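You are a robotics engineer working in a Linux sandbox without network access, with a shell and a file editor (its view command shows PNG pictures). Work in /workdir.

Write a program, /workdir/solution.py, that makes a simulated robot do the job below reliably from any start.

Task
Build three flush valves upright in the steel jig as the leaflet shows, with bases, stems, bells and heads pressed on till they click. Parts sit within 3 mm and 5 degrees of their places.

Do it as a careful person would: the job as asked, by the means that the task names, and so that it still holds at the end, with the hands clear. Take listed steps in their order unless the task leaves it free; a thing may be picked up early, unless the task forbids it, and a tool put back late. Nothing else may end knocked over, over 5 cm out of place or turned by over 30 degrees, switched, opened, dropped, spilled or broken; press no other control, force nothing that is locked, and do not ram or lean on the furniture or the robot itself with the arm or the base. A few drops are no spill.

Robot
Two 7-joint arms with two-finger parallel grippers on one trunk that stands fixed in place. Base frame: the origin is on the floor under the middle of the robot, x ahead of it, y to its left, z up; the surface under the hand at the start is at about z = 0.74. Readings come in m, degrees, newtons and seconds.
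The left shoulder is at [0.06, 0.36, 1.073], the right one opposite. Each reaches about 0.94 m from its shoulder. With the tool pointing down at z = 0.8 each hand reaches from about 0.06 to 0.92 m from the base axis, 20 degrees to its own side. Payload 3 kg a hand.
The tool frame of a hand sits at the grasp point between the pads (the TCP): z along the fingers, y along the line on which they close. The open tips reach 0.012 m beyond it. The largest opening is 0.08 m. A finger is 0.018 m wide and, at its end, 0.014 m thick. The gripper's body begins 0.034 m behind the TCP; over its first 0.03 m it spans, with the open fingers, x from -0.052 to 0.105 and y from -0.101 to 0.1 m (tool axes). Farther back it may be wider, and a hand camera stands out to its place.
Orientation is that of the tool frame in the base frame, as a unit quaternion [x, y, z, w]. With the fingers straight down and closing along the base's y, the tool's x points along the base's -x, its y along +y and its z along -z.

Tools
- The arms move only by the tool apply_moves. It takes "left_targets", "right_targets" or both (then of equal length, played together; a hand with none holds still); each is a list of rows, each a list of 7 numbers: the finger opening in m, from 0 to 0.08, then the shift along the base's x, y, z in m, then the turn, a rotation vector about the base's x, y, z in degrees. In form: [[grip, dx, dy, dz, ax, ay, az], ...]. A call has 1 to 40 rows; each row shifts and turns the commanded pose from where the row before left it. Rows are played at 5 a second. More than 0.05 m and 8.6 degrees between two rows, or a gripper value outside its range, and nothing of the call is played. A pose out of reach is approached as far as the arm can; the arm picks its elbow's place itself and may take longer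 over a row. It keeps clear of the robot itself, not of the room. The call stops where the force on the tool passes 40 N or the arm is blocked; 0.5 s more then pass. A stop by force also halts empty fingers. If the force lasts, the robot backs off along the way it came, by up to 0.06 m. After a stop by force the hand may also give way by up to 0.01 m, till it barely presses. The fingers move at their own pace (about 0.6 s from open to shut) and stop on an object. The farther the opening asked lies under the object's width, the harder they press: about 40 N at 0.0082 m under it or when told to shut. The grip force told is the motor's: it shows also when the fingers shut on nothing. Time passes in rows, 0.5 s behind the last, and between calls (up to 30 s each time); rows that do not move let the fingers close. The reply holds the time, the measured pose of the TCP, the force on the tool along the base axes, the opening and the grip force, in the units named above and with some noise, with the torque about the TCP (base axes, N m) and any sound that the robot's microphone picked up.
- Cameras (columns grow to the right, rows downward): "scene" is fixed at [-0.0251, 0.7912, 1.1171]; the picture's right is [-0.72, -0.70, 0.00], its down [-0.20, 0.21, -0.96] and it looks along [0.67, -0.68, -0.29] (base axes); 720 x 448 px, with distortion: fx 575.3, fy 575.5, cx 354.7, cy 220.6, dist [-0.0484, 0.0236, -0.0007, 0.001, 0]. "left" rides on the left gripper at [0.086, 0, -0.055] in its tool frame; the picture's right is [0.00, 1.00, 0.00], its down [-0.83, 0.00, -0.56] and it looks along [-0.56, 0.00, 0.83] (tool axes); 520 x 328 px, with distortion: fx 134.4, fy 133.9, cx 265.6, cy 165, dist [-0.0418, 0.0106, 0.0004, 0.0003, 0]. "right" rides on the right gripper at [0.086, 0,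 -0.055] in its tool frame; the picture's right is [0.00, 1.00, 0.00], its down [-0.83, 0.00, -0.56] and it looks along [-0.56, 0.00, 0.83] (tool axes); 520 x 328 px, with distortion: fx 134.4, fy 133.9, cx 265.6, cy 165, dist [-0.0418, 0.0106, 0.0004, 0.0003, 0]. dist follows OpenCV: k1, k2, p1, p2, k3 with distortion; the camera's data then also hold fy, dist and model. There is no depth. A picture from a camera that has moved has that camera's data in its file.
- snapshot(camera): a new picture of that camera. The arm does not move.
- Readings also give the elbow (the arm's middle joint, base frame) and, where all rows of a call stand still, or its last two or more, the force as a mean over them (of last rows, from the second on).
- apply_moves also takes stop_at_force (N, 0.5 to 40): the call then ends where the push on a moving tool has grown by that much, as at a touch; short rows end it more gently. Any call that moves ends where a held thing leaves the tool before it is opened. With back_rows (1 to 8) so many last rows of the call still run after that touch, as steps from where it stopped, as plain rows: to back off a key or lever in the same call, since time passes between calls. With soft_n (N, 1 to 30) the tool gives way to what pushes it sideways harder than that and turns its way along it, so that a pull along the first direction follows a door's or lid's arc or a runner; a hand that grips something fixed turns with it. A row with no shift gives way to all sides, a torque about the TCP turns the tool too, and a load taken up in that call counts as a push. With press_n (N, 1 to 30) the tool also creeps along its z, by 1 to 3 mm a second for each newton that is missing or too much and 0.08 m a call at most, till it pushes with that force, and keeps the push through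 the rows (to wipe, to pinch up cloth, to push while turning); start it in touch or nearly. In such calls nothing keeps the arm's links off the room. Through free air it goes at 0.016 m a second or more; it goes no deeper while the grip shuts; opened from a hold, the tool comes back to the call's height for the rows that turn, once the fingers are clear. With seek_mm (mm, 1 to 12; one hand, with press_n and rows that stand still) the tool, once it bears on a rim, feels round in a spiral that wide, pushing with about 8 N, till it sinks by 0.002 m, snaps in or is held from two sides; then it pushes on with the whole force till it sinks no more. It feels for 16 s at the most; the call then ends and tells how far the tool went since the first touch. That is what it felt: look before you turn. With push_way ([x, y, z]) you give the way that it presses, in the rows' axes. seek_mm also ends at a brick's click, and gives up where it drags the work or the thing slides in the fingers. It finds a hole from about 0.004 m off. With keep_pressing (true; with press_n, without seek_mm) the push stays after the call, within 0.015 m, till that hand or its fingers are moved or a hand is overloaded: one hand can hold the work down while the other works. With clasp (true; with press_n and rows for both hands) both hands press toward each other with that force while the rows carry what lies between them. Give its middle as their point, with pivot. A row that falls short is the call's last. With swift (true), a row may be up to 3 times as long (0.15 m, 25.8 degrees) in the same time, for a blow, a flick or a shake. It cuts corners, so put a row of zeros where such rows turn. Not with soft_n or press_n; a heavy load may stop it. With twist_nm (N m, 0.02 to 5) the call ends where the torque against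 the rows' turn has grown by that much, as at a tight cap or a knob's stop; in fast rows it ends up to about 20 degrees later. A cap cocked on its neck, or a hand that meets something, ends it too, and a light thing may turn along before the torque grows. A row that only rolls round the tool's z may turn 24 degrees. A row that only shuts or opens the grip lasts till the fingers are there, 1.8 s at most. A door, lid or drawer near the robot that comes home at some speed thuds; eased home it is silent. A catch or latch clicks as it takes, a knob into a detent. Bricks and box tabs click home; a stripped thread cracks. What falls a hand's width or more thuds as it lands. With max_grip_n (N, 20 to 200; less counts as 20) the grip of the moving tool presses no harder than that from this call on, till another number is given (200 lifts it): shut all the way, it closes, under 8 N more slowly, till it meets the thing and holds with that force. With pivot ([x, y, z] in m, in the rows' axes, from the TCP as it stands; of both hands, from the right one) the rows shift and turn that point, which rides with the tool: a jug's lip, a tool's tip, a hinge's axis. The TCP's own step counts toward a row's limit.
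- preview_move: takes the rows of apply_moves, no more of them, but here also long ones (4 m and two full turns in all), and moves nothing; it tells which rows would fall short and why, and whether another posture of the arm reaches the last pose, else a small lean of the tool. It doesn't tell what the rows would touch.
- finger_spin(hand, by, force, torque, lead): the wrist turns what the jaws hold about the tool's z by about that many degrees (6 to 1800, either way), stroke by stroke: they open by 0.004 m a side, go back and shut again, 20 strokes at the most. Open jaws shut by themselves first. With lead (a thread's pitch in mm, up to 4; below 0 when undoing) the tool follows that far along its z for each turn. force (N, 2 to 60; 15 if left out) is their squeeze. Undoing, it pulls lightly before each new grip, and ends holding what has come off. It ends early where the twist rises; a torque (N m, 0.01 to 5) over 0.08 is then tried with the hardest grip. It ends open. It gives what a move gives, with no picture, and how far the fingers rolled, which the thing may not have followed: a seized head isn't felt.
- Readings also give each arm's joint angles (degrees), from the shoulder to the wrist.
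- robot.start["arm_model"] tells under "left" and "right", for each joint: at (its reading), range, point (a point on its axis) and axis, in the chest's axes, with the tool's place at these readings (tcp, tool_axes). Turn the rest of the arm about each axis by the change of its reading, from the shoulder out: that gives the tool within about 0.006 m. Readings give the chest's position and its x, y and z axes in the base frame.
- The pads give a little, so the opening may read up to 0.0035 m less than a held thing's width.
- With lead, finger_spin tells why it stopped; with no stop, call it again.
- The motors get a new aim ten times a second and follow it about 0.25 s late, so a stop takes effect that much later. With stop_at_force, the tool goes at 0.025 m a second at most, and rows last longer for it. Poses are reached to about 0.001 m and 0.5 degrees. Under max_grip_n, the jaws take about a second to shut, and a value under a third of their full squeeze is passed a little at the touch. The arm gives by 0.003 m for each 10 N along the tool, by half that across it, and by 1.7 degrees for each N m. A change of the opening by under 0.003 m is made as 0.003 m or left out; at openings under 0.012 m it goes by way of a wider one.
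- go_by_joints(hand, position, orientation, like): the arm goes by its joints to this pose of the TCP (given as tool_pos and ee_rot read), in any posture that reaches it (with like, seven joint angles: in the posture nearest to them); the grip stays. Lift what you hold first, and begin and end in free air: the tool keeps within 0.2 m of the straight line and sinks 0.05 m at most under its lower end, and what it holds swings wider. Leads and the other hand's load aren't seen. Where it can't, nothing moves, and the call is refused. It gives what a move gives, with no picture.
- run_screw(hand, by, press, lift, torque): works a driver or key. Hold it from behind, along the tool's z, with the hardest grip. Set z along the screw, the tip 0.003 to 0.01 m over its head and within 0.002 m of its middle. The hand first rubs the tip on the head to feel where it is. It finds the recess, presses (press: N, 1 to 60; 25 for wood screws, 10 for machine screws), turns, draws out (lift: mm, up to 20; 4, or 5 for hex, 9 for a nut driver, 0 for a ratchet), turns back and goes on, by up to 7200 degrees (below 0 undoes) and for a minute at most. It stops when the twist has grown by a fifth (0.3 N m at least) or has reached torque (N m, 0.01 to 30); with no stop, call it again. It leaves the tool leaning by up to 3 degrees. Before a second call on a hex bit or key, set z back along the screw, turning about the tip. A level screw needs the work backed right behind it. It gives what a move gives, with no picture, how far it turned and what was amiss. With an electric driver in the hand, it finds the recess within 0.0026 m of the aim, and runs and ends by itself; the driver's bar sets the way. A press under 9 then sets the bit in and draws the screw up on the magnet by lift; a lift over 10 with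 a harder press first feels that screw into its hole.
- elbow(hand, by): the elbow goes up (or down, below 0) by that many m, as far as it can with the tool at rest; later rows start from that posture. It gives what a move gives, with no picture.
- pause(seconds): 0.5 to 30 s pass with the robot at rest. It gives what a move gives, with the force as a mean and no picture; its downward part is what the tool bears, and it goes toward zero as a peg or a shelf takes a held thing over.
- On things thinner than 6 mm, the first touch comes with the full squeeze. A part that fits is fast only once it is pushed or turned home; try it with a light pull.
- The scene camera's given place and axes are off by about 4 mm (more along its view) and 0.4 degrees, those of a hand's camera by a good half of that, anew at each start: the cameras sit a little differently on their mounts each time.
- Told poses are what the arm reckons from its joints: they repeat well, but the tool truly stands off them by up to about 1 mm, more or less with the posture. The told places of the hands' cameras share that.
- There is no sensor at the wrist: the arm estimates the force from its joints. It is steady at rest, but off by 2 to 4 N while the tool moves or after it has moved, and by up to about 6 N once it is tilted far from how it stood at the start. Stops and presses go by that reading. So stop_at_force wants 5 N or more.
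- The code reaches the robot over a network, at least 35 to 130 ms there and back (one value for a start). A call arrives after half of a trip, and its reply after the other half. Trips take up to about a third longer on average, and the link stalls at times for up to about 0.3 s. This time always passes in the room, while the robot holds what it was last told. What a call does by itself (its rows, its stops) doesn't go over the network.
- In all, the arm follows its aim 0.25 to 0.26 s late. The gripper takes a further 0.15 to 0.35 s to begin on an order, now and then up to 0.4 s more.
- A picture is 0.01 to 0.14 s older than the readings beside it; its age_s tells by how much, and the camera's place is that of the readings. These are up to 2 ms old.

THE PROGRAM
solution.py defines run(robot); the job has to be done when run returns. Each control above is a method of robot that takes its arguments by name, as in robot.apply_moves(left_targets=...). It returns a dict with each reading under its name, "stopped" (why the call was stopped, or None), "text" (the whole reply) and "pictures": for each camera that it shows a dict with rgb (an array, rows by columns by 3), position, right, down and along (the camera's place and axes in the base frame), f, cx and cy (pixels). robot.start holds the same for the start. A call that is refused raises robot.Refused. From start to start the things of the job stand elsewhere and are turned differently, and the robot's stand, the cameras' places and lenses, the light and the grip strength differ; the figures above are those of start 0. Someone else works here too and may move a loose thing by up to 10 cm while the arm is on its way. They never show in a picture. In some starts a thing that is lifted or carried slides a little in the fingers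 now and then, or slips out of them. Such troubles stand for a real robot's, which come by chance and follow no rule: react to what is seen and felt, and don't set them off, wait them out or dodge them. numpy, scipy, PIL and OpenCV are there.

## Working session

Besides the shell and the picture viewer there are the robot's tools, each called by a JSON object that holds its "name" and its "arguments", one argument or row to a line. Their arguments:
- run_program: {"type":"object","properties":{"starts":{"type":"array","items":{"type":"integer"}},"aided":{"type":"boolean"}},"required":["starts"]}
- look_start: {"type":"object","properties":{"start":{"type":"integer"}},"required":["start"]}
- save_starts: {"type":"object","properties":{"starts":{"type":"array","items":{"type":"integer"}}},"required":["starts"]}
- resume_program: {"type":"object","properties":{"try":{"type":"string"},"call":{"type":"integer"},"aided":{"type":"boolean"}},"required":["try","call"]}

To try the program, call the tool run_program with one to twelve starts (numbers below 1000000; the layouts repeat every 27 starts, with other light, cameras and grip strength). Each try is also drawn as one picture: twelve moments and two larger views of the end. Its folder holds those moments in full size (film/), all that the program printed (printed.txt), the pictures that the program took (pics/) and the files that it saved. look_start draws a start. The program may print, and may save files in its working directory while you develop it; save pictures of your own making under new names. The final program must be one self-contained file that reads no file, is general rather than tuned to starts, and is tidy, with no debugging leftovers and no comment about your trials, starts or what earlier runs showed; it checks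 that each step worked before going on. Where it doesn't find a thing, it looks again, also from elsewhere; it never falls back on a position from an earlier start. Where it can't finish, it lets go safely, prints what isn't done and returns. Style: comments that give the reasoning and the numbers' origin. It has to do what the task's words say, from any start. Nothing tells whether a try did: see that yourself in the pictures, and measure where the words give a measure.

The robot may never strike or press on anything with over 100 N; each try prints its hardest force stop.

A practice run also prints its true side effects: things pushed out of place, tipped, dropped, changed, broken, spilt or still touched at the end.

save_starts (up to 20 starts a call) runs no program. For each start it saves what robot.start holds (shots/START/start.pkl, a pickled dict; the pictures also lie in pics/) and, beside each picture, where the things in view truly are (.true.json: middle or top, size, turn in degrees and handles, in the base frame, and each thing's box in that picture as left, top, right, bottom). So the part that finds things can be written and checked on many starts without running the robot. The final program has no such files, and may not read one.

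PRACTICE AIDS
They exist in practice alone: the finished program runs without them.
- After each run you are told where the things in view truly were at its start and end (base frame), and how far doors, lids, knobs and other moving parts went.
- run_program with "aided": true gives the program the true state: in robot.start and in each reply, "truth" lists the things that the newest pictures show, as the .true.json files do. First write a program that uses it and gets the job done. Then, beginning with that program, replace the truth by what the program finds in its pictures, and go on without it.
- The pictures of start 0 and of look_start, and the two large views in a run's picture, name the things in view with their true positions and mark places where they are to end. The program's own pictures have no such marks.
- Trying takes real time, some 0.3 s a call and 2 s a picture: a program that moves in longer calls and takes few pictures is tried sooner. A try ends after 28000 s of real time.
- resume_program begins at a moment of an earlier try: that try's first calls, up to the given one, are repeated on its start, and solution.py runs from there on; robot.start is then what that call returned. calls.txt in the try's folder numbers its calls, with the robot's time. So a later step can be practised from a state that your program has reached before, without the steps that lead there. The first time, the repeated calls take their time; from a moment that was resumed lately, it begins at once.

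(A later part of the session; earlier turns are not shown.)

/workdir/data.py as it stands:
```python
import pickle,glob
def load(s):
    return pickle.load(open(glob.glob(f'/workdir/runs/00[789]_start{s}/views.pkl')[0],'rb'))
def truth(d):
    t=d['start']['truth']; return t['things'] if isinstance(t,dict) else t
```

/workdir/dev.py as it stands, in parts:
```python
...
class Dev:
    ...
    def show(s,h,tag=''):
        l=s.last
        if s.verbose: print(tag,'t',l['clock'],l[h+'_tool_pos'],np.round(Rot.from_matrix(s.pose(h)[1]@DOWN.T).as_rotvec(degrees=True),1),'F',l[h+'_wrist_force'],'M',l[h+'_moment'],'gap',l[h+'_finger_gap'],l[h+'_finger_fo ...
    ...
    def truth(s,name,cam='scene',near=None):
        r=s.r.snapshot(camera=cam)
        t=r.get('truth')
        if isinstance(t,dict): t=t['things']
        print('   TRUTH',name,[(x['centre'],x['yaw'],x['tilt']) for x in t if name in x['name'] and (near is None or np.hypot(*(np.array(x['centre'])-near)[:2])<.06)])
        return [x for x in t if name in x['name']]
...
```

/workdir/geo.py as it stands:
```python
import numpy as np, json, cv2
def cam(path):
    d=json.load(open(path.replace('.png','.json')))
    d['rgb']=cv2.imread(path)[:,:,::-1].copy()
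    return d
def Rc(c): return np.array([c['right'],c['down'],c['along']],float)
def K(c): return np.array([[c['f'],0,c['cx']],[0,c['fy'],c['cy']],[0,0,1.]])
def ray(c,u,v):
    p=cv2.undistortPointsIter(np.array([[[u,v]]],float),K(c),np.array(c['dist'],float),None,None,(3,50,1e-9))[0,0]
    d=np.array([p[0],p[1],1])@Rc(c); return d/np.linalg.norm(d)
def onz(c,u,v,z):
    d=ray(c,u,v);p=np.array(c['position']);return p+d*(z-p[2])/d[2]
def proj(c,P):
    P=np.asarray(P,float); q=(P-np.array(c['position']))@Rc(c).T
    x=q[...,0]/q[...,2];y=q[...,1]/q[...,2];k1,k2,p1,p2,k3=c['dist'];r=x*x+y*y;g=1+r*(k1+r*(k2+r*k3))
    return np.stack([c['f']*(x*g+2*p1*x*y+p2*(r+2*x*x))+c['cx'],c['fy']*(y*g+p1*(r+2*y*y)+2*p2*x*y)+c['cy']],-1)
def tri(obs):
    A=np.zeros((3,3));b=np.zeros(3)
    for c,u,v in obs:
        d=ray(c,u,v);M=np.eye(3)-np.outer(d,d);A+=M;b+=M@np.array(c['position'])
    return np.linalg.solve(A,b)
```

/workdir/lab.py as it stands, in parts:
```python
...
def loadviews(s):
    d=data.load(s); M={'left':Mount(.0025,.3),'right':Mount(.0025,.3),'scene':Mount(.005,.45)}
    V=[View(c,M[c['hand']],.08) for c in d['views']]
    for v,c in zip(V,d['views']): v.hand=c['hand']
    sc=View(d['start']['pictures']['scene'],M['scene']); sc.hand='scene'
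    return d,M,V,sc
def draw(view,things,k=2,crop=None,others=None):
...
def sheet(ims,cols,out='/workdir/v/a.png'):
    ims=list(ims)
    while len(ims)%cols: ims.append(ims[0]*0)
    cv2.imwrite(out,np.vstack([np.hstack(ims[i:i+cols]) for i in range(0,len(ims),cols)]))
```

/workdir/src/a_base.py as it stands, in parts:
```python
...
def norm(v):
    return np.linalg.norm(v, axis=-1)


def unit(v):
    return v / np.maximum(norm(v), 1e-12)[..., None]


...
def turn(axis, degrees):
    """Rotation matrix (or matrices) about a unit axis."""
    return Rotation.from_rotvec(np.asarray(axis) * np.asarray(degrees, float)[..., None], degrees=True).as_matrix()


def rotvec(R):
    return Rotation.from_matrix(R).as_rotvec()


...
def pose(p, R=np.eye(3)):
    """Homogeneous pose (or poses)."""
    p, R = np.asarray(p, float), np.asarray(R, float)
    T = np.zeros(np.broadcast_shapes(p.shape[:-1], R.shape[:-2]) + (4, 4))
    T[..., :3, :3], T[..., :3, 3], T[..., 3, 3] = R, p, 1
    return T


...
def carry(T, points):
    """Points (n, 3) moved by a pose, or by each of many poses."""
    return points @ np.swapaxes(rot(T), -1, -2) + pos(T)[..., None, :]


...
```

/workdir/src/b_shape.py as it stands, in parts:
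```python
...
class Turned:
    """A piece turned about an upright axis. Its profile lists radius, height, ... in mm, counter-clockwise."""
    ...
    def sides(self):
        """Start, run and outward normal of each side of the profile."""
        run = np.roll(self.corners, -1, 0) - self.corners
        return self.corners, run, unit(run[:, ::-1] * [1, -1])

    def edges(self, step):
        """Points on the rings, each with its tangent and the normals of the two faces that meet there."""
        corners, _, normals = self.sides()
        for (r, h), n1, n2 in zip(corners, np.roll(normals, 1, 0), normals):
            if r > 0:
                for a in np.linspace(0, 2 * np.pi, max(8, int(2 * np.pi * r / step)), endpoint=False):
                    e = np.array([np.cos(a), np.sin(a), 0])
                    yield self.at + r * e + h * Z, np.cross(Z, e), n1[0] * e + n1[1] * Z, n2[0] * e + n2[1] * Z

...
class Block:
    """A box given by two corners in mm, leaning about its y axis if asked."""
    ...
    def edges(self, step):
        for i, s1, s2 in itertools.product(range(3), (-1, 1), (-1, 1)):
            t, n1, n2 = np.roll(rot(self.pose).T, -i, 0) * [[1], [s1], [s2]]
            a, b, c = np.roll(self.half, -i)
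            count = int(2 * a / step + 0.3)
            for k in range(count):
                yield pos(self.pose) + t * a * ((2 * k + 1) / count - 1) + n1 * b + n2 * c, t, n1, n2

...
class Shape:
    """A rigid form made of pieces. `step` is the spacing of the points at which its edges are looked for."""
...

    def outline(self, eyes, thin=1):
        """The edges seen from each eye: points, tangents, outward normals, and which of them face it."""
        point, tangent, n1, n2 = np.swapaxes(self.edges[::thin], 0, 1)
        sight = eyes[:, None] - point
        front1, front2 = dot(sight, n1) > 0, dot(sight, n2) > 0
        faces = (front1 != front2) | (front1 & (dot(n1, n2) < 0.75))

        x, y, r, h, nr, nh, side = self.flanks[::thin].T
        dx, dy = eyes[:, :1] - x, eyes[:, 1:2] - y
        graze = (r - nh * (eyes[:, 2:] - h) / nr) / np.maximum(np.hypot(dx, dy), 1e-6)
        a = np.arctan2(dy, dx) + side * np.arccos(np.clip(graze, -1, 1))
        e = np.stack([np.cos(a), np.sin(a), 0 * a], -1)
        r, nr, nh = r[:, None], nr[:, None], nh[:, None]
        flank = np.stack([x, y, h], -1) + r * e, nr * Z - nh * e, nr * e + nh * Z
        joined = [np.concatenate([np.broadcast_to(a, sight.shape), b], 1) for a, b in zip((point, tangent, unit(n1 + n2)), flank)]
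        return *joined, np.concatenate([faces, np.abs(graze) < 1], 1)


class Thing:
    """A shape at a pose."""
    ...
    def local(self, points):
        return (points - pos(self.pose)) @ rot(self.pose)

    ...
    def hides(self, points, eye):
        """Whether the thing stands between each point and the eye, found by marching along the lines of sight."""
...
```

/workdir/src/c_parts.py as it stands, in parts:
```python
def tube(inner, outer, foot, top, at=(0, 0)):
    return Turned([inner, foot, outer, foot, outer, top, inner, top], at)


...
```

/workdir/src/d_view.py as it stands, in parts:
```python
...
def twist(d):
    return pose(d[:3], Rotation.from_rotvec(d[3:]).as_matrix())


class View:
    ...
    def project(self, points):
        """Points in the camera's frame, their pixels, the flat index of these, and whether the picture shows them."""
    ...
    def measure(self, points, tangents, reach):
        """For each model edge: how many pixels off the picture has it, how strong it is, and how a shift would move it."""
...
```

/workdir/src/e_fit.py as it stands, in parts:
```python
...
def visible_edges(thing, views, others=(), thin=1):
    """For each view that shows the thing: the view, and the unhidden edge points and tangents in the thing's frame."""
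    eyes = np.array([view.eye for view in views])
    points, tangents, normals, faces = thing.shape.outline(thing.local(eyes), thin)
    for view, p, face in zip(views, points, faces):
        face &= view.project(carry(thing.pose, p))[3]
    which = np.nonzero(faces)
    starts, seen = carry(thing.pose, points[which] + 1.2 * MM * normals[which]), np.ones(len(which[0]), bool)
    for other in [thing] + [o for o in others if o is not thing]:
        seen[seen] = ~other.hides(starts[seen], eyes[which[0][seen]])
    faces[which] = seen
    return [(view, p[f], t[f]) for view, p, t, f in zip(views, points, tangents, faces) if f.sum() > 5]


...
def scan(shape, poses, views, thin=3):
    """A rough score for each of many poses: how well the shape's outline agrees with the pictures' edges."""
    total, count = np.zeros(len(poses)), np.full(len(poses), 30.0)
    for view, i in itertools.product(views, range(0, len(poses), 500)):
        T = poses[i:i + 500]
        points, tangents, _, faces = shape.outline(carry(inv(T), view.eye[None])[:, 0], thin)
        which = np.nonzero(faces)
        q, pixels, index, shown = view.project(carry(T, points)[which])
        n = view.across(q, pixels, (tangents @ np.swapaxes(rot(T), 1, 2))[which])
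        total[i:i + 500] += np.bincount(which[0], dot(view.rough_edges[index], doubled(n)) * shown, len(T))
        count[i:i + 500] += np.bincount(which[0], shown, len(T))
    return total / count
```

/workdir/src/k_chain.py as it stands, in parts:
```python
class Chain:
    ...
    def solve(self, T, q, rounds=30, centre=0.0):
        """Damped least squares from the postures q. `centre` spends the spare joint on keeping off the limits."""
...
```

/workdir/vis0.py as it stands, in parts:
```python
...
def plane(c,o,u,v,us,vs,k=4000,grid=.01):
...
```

View /workdir/v/a.png

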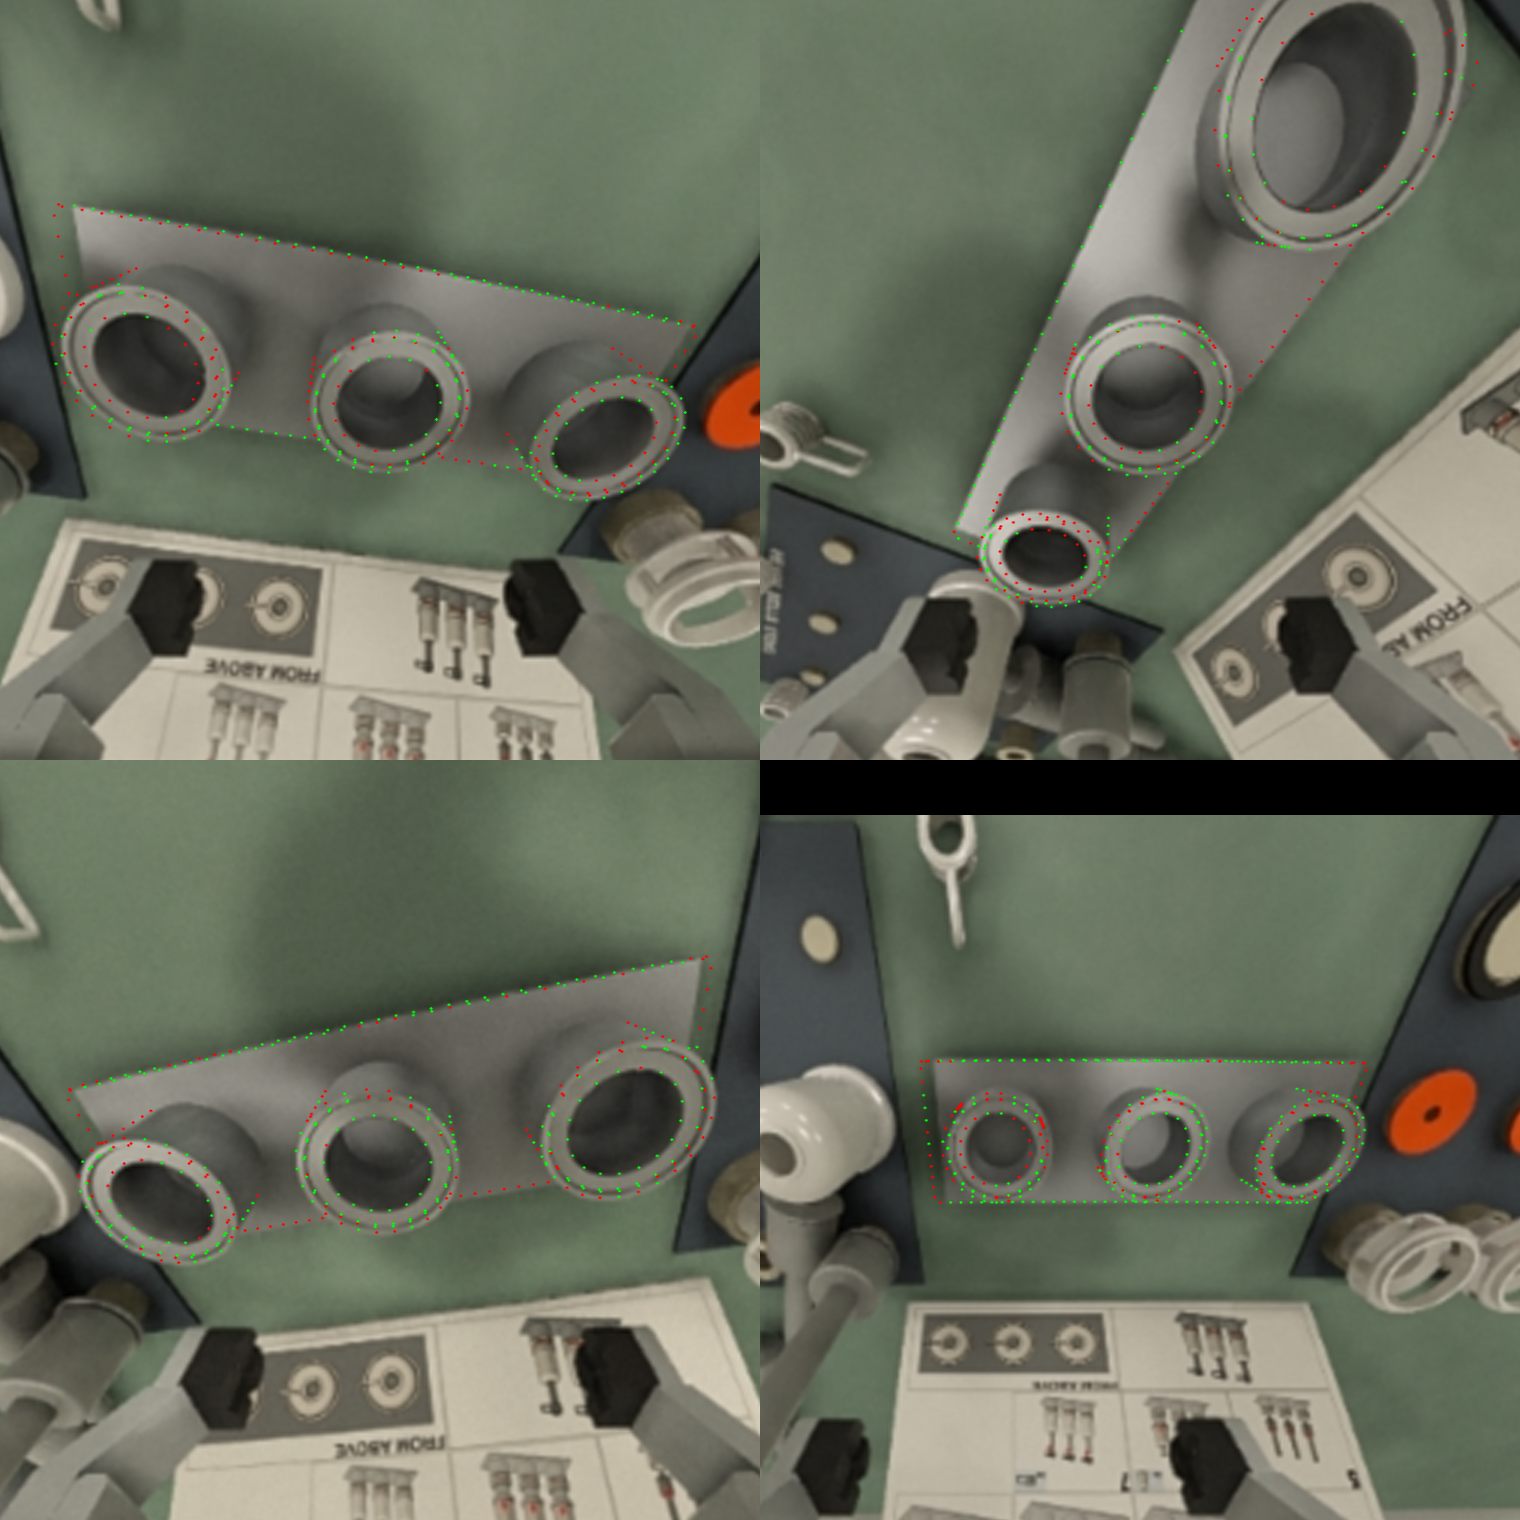

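```bash
cd /workdir; cat > refine.py <<'EOF'
from lab import *
def vis_idx(thing,views,others):
    eyes=np.array([v.eye for v in views]); P,T,N,F=thing.shape.outline(thing.local(eyes))
    for v,p,f in zip(views,P,F): f&=v.project(carry(thing.pose,p))[3]
    w=np.nonzero(F); st=carry(thing.pose,P[w]+1.2*MM*N[w]); seen=np.ones(len(st),bool)
    for o in [thing]+[o for o in others if o is not thing]: seen[seen]=~o.hides(st[seen],eyes[w[0][seen]])
    F[w]=seen; return eyes,P,T,F
def refine(builders,params,scenes,reaches=(3,2,2),sig=2.,verbose=True):
    """scenes: list of (things, doubts, views, mounts, others); builders: name->fn(list); params: name->list"""
    names=list(builders); off=np.cumsum([0]+[len(params[n]) for n in names]); NP=off[-1]
    for reach in reaches:
        S={n:builders[n](list(params[n])) for n in names}
        D={n:[builders[n]([x+(1e-4 if i==k else 0) for i,x in enumerate(params[n])]) for k in range(len(params[n]))] for n in names}
        Hp=np.eye(NP)/sig**2; bp=np.zeros(NP); back=[]; sup={n:[] for n in names}
        for things,doubts,views,mounts,others in scenes:
            for t in things+list(others):
                if t.shape.name in S: t.shape=S[t.shape.name]
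            n=6*(len(things)+len(mounts)); slot={id(x):slice(6*i,6*i+6) for i,x in enumerate([*things,*mounts])}
            st=np.concatenate([d*[1,1,1,1,1,1e-3 if t.shape.round else 1] for t,d in zip(things,doubts)]+[m.doubt for m in mounts])**-2.
            H=np.zeros((n+NP,n+NP));b=np.zeros(n+NP);H[:n,:n]=np.diag(st);b[:n]=-st*np.concatenate([np.zeros(6)]*len(things)+[m.error for m in mounts])
            for t in things:
                vs=[v for v in views if norm(v.eye-t.middle)<.45+t.shape.radius or v.hand=='scene']
                if not vs: continue
                eyes,P,T,F=vis_idx(t,vs,things+list(others)); nm=t.shape.name
                dP=[(s.outline(t.local(eyes))[0]-P)/1e-4 for s in D.get(nm,[])]
                for i,v in enumerate(vs):
                    f=F[i]
                    if f.sum()<5: continue
                    o,s,sl,q,w=v.measure(carry(t.pose,P[i][f]),T[i][f]@rot(t.pose).T,reach*MM)
                    J=np.zeros((len(q),n+NP));g=sl@rot(v.pose).T@rot(t.pose)
                    J[:,slot[id(t)]]=np.hstack([g,np.cross(P[i][f]-t.shape.middle,g)])
                    if id(v.mount) in slot: J[:,slot[id(v.mount)]]=-np.hstack([sl,np.cross(q,sl)])
                    if nm in S:
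                        k=names.index(nm)
                        for j,dp in enumerate(dP): J[:,n+off[k]+j]=dot(g,dp[i][f])
                        sup[nm].append(s**2/(s**2+1.5)*np.exp(-.5*o**2/(.4+(.6*MM*norm(sl))**2)))
                    wt=s**2/(s**2+4)/(1+(o/(.35*w))**2)**2/(4*(.25+(.3*MM*norm(sl))**2))
                    H+=J.T@(J*wt[:,None]);b+=J.T@(wt*o)
            A=np.linalg.solve(H[:n,:n],np.c_[H[:n,n:],b[:n]])
            Hp+=H[n:,n:]-H[n:,:n]@A[:,:-1];bp+=b[n:]-H[n:,:n]@A[:,-1];back.append((A,slot))
        dp=np.linalg.solve(Hp,bp)*1.3; sd=np.sqrt(np.diag(np.linalg.inv(Hp)))
        for (things,_,_,mounts,_),(A,slot) in zip(scenes,back):
            x=A[:,-1]*1.3-A[:,:-1]@dp
            for t in things: t.pose=t.pose@pose(t.shape.middle)@twist(x[slot[id(t)]])@pose(-t.shape.middle)
            for m in mounts: m.error=m.error+x[slot[id(m)]]
        for k,nm in enumerate(names):
            params[nm]=[float(a+c) for a,c in zip(params[nm],dp[off[k]:off[k+1]])]
            if verbose: print(nm,'%.3f'%np.concatenate(sup[nm]).mean(),' '.join('%.1f%s'%(a,'?' if s>.4 else '') for a,s in zip(params[nm],sd[off[k]:off[k+1]])),flush=True)
    return params
EOF
cat > t5.py <<'EOF'
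from refine import *
B={'jig':lambda p:Shape('jig',[Block((-p[0],-p[1],0),(p[0],p[1],p[2]))]+[Turned([p[3],p[2],p[4],p[2],p[4],p[5],p[6],p[5],p[6],p[7],p[3],p[7]],(0,y)) for y in(-p[8],0,p[8])],9),
 'washer':lambda p:Shape('washer',[tube(p[0],p[1],0,p[2])],6),'seal':lambda p:Shape('seal',[tube(p[0],p[1],0,p[2])],6)}
P={'jig':[53,160,10,24,37,60,33.5,58,112],'washer':[24,32,6],'seal':[6,29,3.5]}
scenes=[]
for s in (0,4,9,14,20):
    d,M,V,sc=loadviews(s); V=[V[i] for i in (3,14,15,16,17,18,19,21,22,23,24,25,26,27,28,29,30)]
    jig=Thing(B['jig'](P['jig']),pose(d['J']+[0,0,TABLE]))
    g=np.array(list(itertools.product(np.arange(-.03,.03,.006),np.arange(-.03,.03,.006),[-2,0,2])))
    Ps=pose(np.c_[g[:,:2],np.full(len(g),TABLE)]+d['J'],turn(Z,g[:,2]));jig.pose=Ps[scan(jig.shape,Ps,V[:3]+V[11:13]).argmax()]
    fit([jig],V,doubt=STANDING)
    th=[Thing(WASHER if 'washer' in t['name'] else SEAL,pose([*t['centre'][:2],.756 if 'washer' in t['name'] else .758])) for t in data.truth(d) if t['name'] in('outlet washer','disc seal')]
    db=[STANDING]+[STANDING+[0,0,.002,0,0,0]]*6
    fit([jig]+th,V,doubt=np.array(db),mounts=[M['left'],M['right']],reaches=(6,4,3))
    scenes.append(([jig]+th,db,V,[M['left'],M['right']],[]))
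refine(B,P,scenes,(4,4,3,3,2,2,2,2))
for (th,_,V,M,_),s in zip(scenes,(0,4,9,14,20)):
    T=[t for t in data.truth(data.load(s)) if t['name'] in('outlet washer','disc seal')]
    print(pos(th[0].pose),[np.round(np.r_[m.error[:3]*1e3,np.degrees(m.error[3:])],2) for m in M],np.mean([t.middle-x['centre'] for t,x in zip(th[1:],T)],0)*1e3)
th,_,V,M,_=scenes[0]
sheet([draw(v,th,3,(th[0].middle,380)) for v in (V[4],V[3],V[14],V[15])],2)
EOF
time python3 t5.py
```

```text
jig 0.565 53.8 159.9 10.3 24.3 36.7 59.3 33.6 57.0 111.6
washer 0.723 23.6 31.9 4.8
seal 0.809 5.4 29.4 1.2
jig 0.619 54.2 159.9 10.6 24.5 36.5 59.1 33.6 56.8 111.4
washer 0.762 23.4 31.9 4.4
seal 0.892 5.3 29.5 0.3
jig 0.656 54.3 159.9 10.8 24.6 36.4 59.3 33.6 56.8 111.2
washer 0.774 23.4 31.9 4.3
seal 0.911 5.3 29.5 0.1
jig 0.663 54.4 159.9 11.0 24.6 36.4 59.6 33.6 56.9 111.0
washer 0.776 23.3 31.9 4.2
seal 0.913 5.3 29.5 0.1
jig 0.673 54.5 159.8 11.2 24.6 36.4 59.9 33.6 57.1 110.9
washer 0.777 23.3 31.9 4.1
seal 0.912 5.2 29.5 0.1
jig 0.676 54.5 159.8 11.2 24.6 36.5 60.3 33.6 57.2 110.7
washer 0.779 23.2 32.0 4.0
seal 0.913 5.2 29.5 0.0
jig 0.681 54.5 159.8 11.3 24.6 36.6 60.6 33.6 57.3 110.5
washer 0.781 23.1 32.0 3.8
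seal 0.914 5.2 29.5 0.0
jig 0.688 54.5 159.8 11.3 24.6 36.7 60.8 33.6 57.3 110.4
washer 0.783 23.1 32.0 3.7
seal 0.913 5.2 29.5 0.0
[0.5909 0.0113 0.74  ] [array([ 0.46, -0.51,  1.83, -0.28,  0.02,  0.47]), array([-0.55,  0.92, -0.19, -0.25, -0.32,  0.21])] [0.8942 1.2061 1.2025]
[ 0.5397 -0.0901  0.74  ] [array([ 0.68, -1.47,  1.7 , -0.16,  0.14,  0.08]), array([ 1.68, -0.96,  0.39, -0.08,  0.37, -0.1 ])] [-0.3025 -0.03    1.1082]
[ 0.64   -0.1394  0.74  ] [array([-0.35, -2.71,  1.37, -0.25,  0.16, -0.04]), array([ 1.55, -1.94,  1.04, -0.3 ,  0.14,  0.17])] [0.3036 0.4399 1.1266]
[ 0.6403 -0.0895  0.74  ] [array([ 2.34,  1.44,  1.65, -0.19,  0.07,  0.1 ]), array([ 1.56, -2.21,  1.46, -0.  ,  0.13,  0.25])] [1.1265 0.8718 0.5719]
[ 0.5899 -0.1409  0.74  ] [array([-0.93,  1.38, -1.58,  0.08,  0.17, -0.01]), array([-1.49, -1.78, -0.11, -0.19,  0.11, -0.41])] [-0.9847 -1.5207  1.1405]
real	0m10.744s
user	0m14.857s
sys	0m0.623s
```

```bash
cd /workdir; python3 - <<'EOF'
s=open('src/b_shape.py').read()
s=s.replace('''        """Points on the rings, each with its tangent and the normals of the two faces that meet there."""
        corners, _, normals = self.sides()
        for (r, h), n1, n2 in''','''        """Points on the rings, each with its tangent and the two faces that meet there (normal times width)."""
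        corners, run, normals = self.sides()
        normals = normals * norm(run)[:, None]
        for (r, h), n1, n2 in''')
s=s.replace("+ n1 * b + n2 * c, t, n1, n2","+ n1 * b + n2 * c, t, n1 * 2 * c, n2 * 2 * b")
s=s.replace('''    def outline(self, eyes, thin=1):
        """The edges seen from each eye: points, tangents, outward normals, and which of them face it."""
        point, tangent, n1, n2 = np.swapaxes(self.edges[::thin], 0, 1)
        sight = eyes[:, None] - point
        front1, front2 = dot(sight, n1) > 0, dot(sight, n2) > 0
        faces = (front1 != front2) | (front1 & (dot(n1, n2) < 0.75))
''','''    def outline(self, eyes, focal, thin=1):
        """The edges seen from each eye: points, tangents, outward normals, and which of them show.

        A crease counts only where both its faces are over 2.5 pixels wide; else it blurs into the next edge."""
        point, tangent, n1, n2 = np.swapaxes(self.edges[::thin], 0, 1)
        sight = eyes[:, None] - point
        wide1, wide2 = (dot(sight, n) / dot(sight, sight) * np.reshape(focal, (-1, 1)) for n in (n1, n2))
        n1, n2 = unit(n1), unit(n2)
        faces = (wide1 * wide2 < 0) | ((np.minimum(wide1, wide2) > 2.5) & (dot(n1, n2) < 0.75))
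''')
open('src/b_shape.py','w').write(s)
s=open('src/e_fit.py').read()
s=s.replace("outline(thing.local(eyes), thin)","outline(thing.local(eyes), [view.focal[0] for view in views], thin)").replace("[:, 0], thin)","[:, 0], view.focal[0], thin)")
open('src/e_fit.py','w').write(s)
s=open('refine.py').read()
s=s.replace("outline(thing.local(eyes))","outline(thing.local(eyes),[v.focal[0] for v in views])").replace("s.outline(t.local(eyes))","s.outline(t.local(eyes),134)")
s=s.replace("    for reach in reaches:\n        S=","    for it,reach in enumerate(reaches):\n        S=").replace("if verbose: print","if verbose and (it%4==3 or it==len(reaches)-1): print")
open('refine.py','w').write(s)
s=open('t5.py').read()
s=s.replace("[p[3],p[2],p[4],p[2],p[4],p[5],","[p[3],p[2],p[9],p[2],p[9],p[10],p[4],p[10],p[4],p[5],").replace("[53,160,10,24,37,60,33.5,58,112]","[54.5,160,11.5,24.5,36.7,60.8,33.6,57.5,110,33,54]").replace("(4,4,3,3,2,2,2,2)","[4]*8+[3]*4+[2]*8")
open('t5.py','w').write(s)
EOF
time python3 t5.py
```

```text
jig 0.692 54.4 159.9 10.9 24.7 36.8 60.0 35.4 57.2 110.1 33.8 60.2
washer 0.843 23.4 32.0 3.9
seal 0.915 5.3 29.4 0.2
jig 0.733 54.3 159.8 10.8 24.7 36.6? 59.6? 36.0? 57.0 110.1 34.9 60.8?
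washer 0.842 23.4 32.0 3.9
seal 0.915 5.3 29.4 0.2
jig 0.739 54.4 159.8 10.9 24.6 36.6? 59.6 36.4 57.3 110.1 35.6 60.8?
washer 0.843 23.4 32.0 4.0
seal 0.915 5.3 29.4 0.3
jig 0.766 54.4 159.8 11.3 24.6 36.7 60.5 36.6 57.9 110.1 36.4 60.2
washer 0.842 23.4 32.0 3.9
seal 0.916 5.2 29.4 0.3
jig 0.771 54.5 159.9 11.4 24.6 36.8 60.9 36.7 58.0 110.1 36.6 60.5
washer 0.840 23.4 32.0 3.9
seal 0.915 5.2 29.4 0.3
[0.5911 0.0113 0.74  ] [array([ 0.49, -0.11,  2.36, -0.16,  0.03,  0.44]), array([-0.37,  0.87, -0.21, -0.22, -0.35,  0.19])] [0.8576 1.2323 0.9092]
[ 0.5397 -0.0901  0.74  ] [array([ 0.57, -1.52,  1.64, -0.15,  0.16,  0.09]), array([ 1.69, -1.06,  0.26, -0.05,  0.36, -0.1 ])] [-0.3572 -0.0542  0.8639]
[ 0.6401 -0.1395  0.74  ] [array([-0.25, -2.62,  1.54, -0.21,  0.15, -0.05]), array([ 1.46, -2.1 ,  1.13, -0.3 ,  0.16,  0.18])] [0.3393 0.3909 0.8728]
[ 0.6405 -0.0896  0.74  ] [array([ 2.13,  1.6 ,  2.07, -0.09,  0.12,  0.09]), array([ 1.81, -2.15,  1.43,  0.06,  0.12,  0.24])] [0.9621 0.8075 0.6456]
[ 0.589  -0.1409  0.74  ] [array([-0.96,  0.64, -1.81,  0.04,  0.14,  0.04]), array([-1.31, -2.76, -1.28, -0.21, -0.04, -0.29])] [-1.2429 -1.3643  0.8043]
real	0m17.659s
user	0m21.595s
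sys	0m0.540s
```

View /workdir/v/a.png

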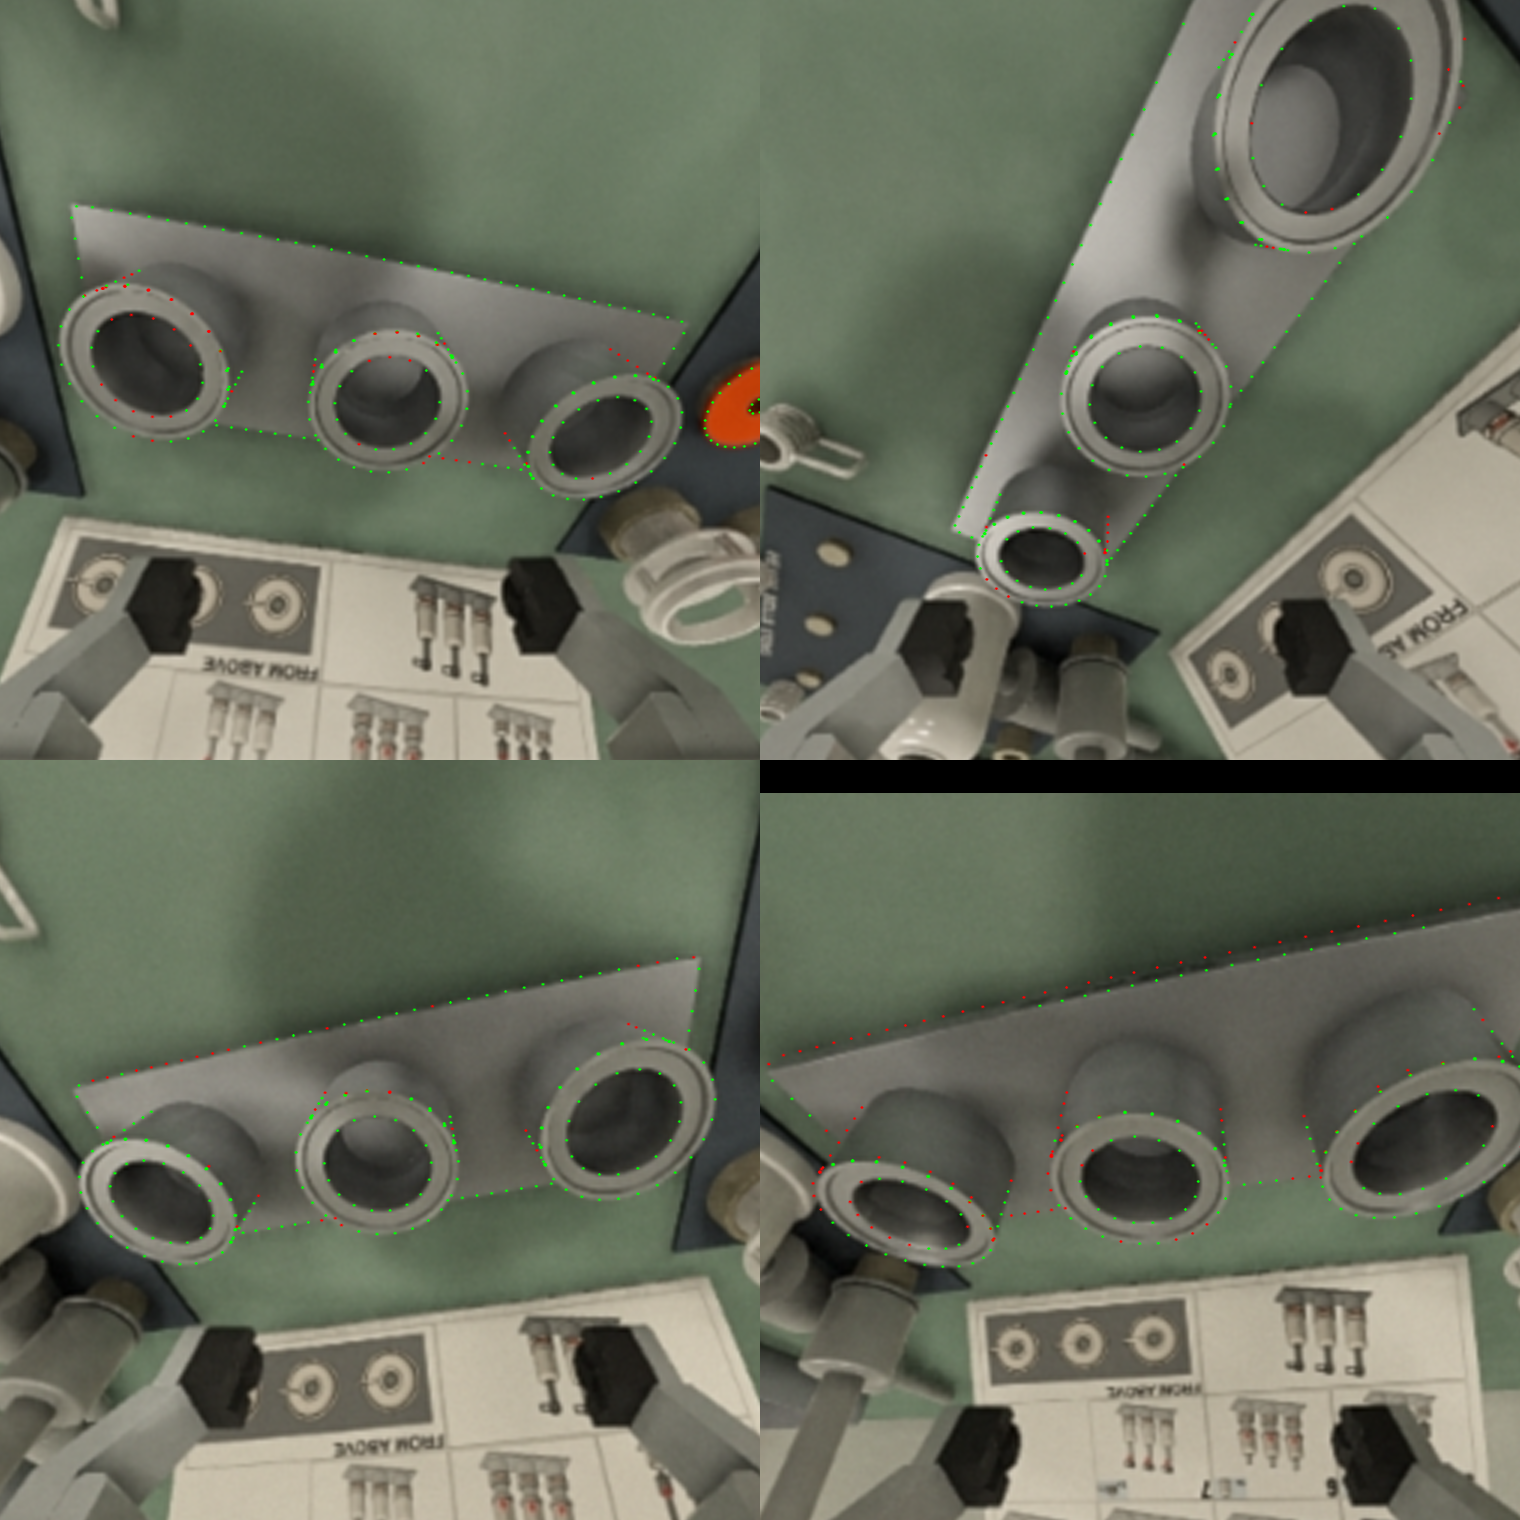

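```bash
cd /workdir
cat > t2.py <<'EOF'
from vis0 import *
import data
d=data.load(20);V=d['views'];J=d['J']
a=plane(V[22],J+[-.021,.32,.746],[0,-1,0],[1,0,0],(-.18,.18),(-.2,.2),k=1400,grid=.02)
b=plane(V[4],J+[-.021,-.32,.746],[0,-1,0],[1,0,0],(-.18,.18),(-.2,.2),k=1400,grid=.02)
c=plane(V[8],J+[.25,-.68,.84],[0,-1,0],[1,0,0],(-.27,.27),(-.3,.3),k=933,grid=.05)
e=[cv2.resize(V[i]['rgb'][:270,:,::-1],(756,393),interpolation=cv2.INTER_CUBIC) for i in (10,13,12,23)]
top=np.hstack([x[:559,:504] for x in (a,b,c)]);
cv2.imwrite('v/a.png',np.vstack([top,np.hstack(e[:2]),np.hstack(e[2:])]))
EOF
python3 t2.py
```

```text
(no output)
```

View /workdir/v/a.png

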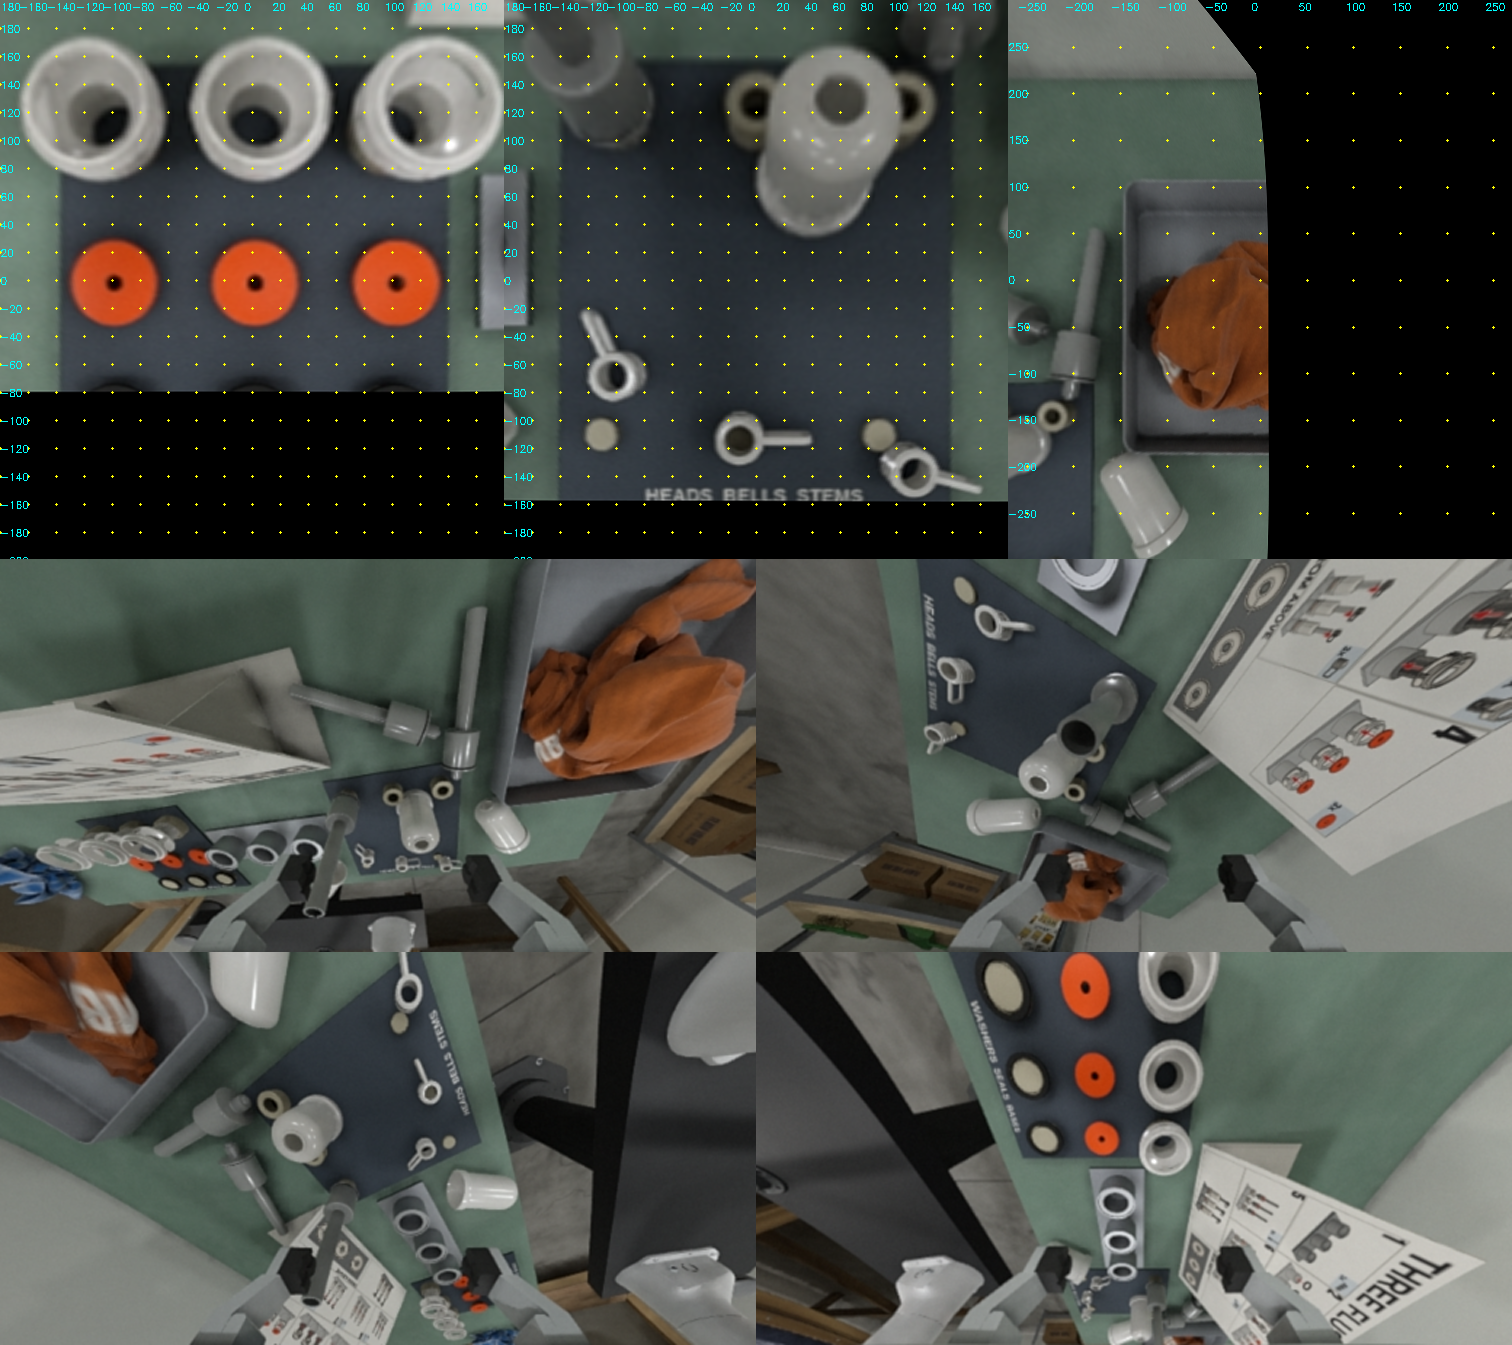

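```bash
cd /workdir; cat > t6.py <<'EOF'
from refine import *
ROW=(-97,0,97)
def walls(a,b,h,t): return [Block((-a,-b,0),(a,-b+t,h)),Block((-a,b-t,0),(a,b,h)),Block((-a,-b+t,0),(-a+t,b-t,h)),Block((a-t,-b+t,0),(a,b-t,h))]
B={'left mat':lambda p:Shape('left mat',[Block((-p[0],-p[1],0),(p[2],p[1],6))]+[t for y in(-p[3],0,p[3]) for t in(Turned([0,6,28,6,28,16,p[5],16,p[5],p[6],0,p[6]],(-p[4],y)),tube(7,24,6,18,(0,y)),tube(24,p[7],6,p[8],(p[9],y)))],12),
 'right mat':lambda p:Shape('right mat',[Block((-p[0],-p[1],0),(p[2],p[1],6))]+[t for y in(-p[3],0,p[3]) for t in(Turned([0,6,p[5],6,p[5],p[6],0,p[6]],(-p[4],y)),tube(p[7],p[8],6,p[9],(115,y)))],8),
 'leaflet':lambda p:Shape('leaflet',[Block((0,-p[0],0),(p[5],p[0],p[1]),p[2],(0,0,p[3])),Block((0,-p[0],0),(p[4],p[0],3))],15),
 'tray':lambda p:Shape('tray',walls(*p),15)}
P={'left mat':[165,140,152,97,102,20.7,22.5,30,26,106],'right mat':[170,140,150,97,118,11,10,10.5,20,26],'leaflet':[210,297,27,5,150,2],'tray':[147,200,100,6]}
def search(shape,at,span,V,step=.008,yaws=(-3,0,3)):
    g=np.array(list(itertools.product(np.arange(-span[0],span[0],step),np.arange(-span[1],span[1],step),yaws)))
    Ps=pose(np.c_[g[:,:2],np.full(len(g),TABLE)]+at,turn(Z,g[:,2]));s=scan(shape,Ps,V,2);t=Thing(shape,Ps[s.argmax()]);t.s=s.max();return t
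JIG=Shape('jig',[Block((-55,-160,2),(55,160,12))]+[Turned([24.5,12,36.6,12,36.6,61,33.6,61,33.6,58,24.5,58],(0,y)) for y in(-110,0,110)],9)
scenes=[]
for s in (0,4,9,20):
    d,M,V,sc=loadviews(s); J=d['J']; 
    jig=search(JIG,J,(.03,.03),[V[3],V[14],V[25],V[26]]);fit([jig],V[14:21]+V[25:],doubt=STANDING,mounts=[M['left'],M['right']],reaches=(8,4,3,2));J=pos(jig.pose)*[1,1,0]
    V=V[:16]+V[21:27]
    th=[search(B['left mat'](P['left mat']),J+[-.021,.32,0],(.03,.03),V[16:20],yaws=(-6,-3,0,3,6)),search(B['right mat'](P['right mat']),J+[-.015,-.32,0],(.03,.03),[V[i] for i in(1,4,11,12)]),
        search(B['leaflet'](P['leaflet']),J+[.165,0,0],(.04,.04),[V[i] for i in(3,7,10,13,18,20)])]
    best=max(((search(B['tray']([147,200,h,6]),J+[.21,-.73,0],(.07,.05),[V[i] for i in(5,6,8,9,10,11)],.01,(0,)),h) for h in range(40,131,10)),key=lambda x:x[0].s);print(s,best[1],best[0].s)
    if s==0: P['tray'][2]=best[1]
    th.append(best[0])
    for t in th: fit([t],V,doubt=STANDING)
    scenes.append((th,[STANDING]*4,V,[],[jig]))
refine(B,P,scenes,[10]*4+[6]*4+[3]*4,sig=6)
for th,_,V,M,(jig,) in scenes: print([np.round(np.r_[(pos(t.pose)-pos(jig.pose))[:2]*1e3,np.degrees(rotvec(rot(t.pose))[2])],1) for t in th])
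th,_,V,M,_=scenes[-1]
sheet([draw(V[i],th,1.5)[:400] for i in (4,6,10,8,18,20)],2)
EOF
time python3 t6.py
```

```text
0 50 0.25113257873196376
4 50 0.18230937990102108
9 50 0.21647391625864523
20 50 0.23574901367029122
left mat 0.454 169.3 139.5 149.7 96.9 105.4 23.0 20.4 30.6 25.3 100.3
right mat 0.493 168.5 139.9 151.0 97.8 117.0 12.0 5.1? 13.5 18.9 26.8
leaflet 0.610 210.0 301.0 29.7 4.1 148.0 -2.2
tray 0.329 145.0 195.8? 57.3 1.5
left mat 0.493 170.4 139.5 149.1 96.8 106.0 23.0 20.4 30.2 25.3 99.5
right mat 0.534 168.6 140.0 151.2 97.7 117.0? 12.0? 5.1? 13.9 18.4 26.9
leaflet 0.617 210.0 301.1 29.7 4.1 147.7 -2.2
tray 0.348 144.5 194.6? 59.7 0.2
left mat 0.494 170.4 139.5 148.9 96.7 106.6 22.9 20.1? 30.3 25.2 99.4
right mat 0.539 168.5 139.9 151.4 97.5 117.0? 12.0? 5.1? 14.1 18.0 27.5
leaflet 0.617 210.0 301.2 29.6 3.8 147.8 -2.3
tray 0.350 144.3 194.7? 59.9 -0.0
[array([-16.5, 319.7,   0.3]), array([  -8.5, -332.4,    0.7]), array([163.9,   0.5,   0.2]), array([ 198.5, -717.1,    0.3])]
[array([-15.5, 321.8,   3.3]), array([ -16.5, -320.3,    0. ]), array([169.1,  -8.8,   2.4]), array([ 197.9, -717.6,    0.3])]
[array([-14.3, 327.1,  -0.9]), array([ -21. , -324.6,   -0.5]), array([163.3,  13. ,  -0.7]), array([ 196.8, -718.5,    0.1])]
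[array([-16.1, 319.2,   0.3]), array([ -16.2, -320.6,    0.1]), array([164.3,   0.2,   0.2]), array([ 198.7, -718.4,    0.3])]
real	0m19.531s
user	0m19.214s
sys	0m0.616s
```

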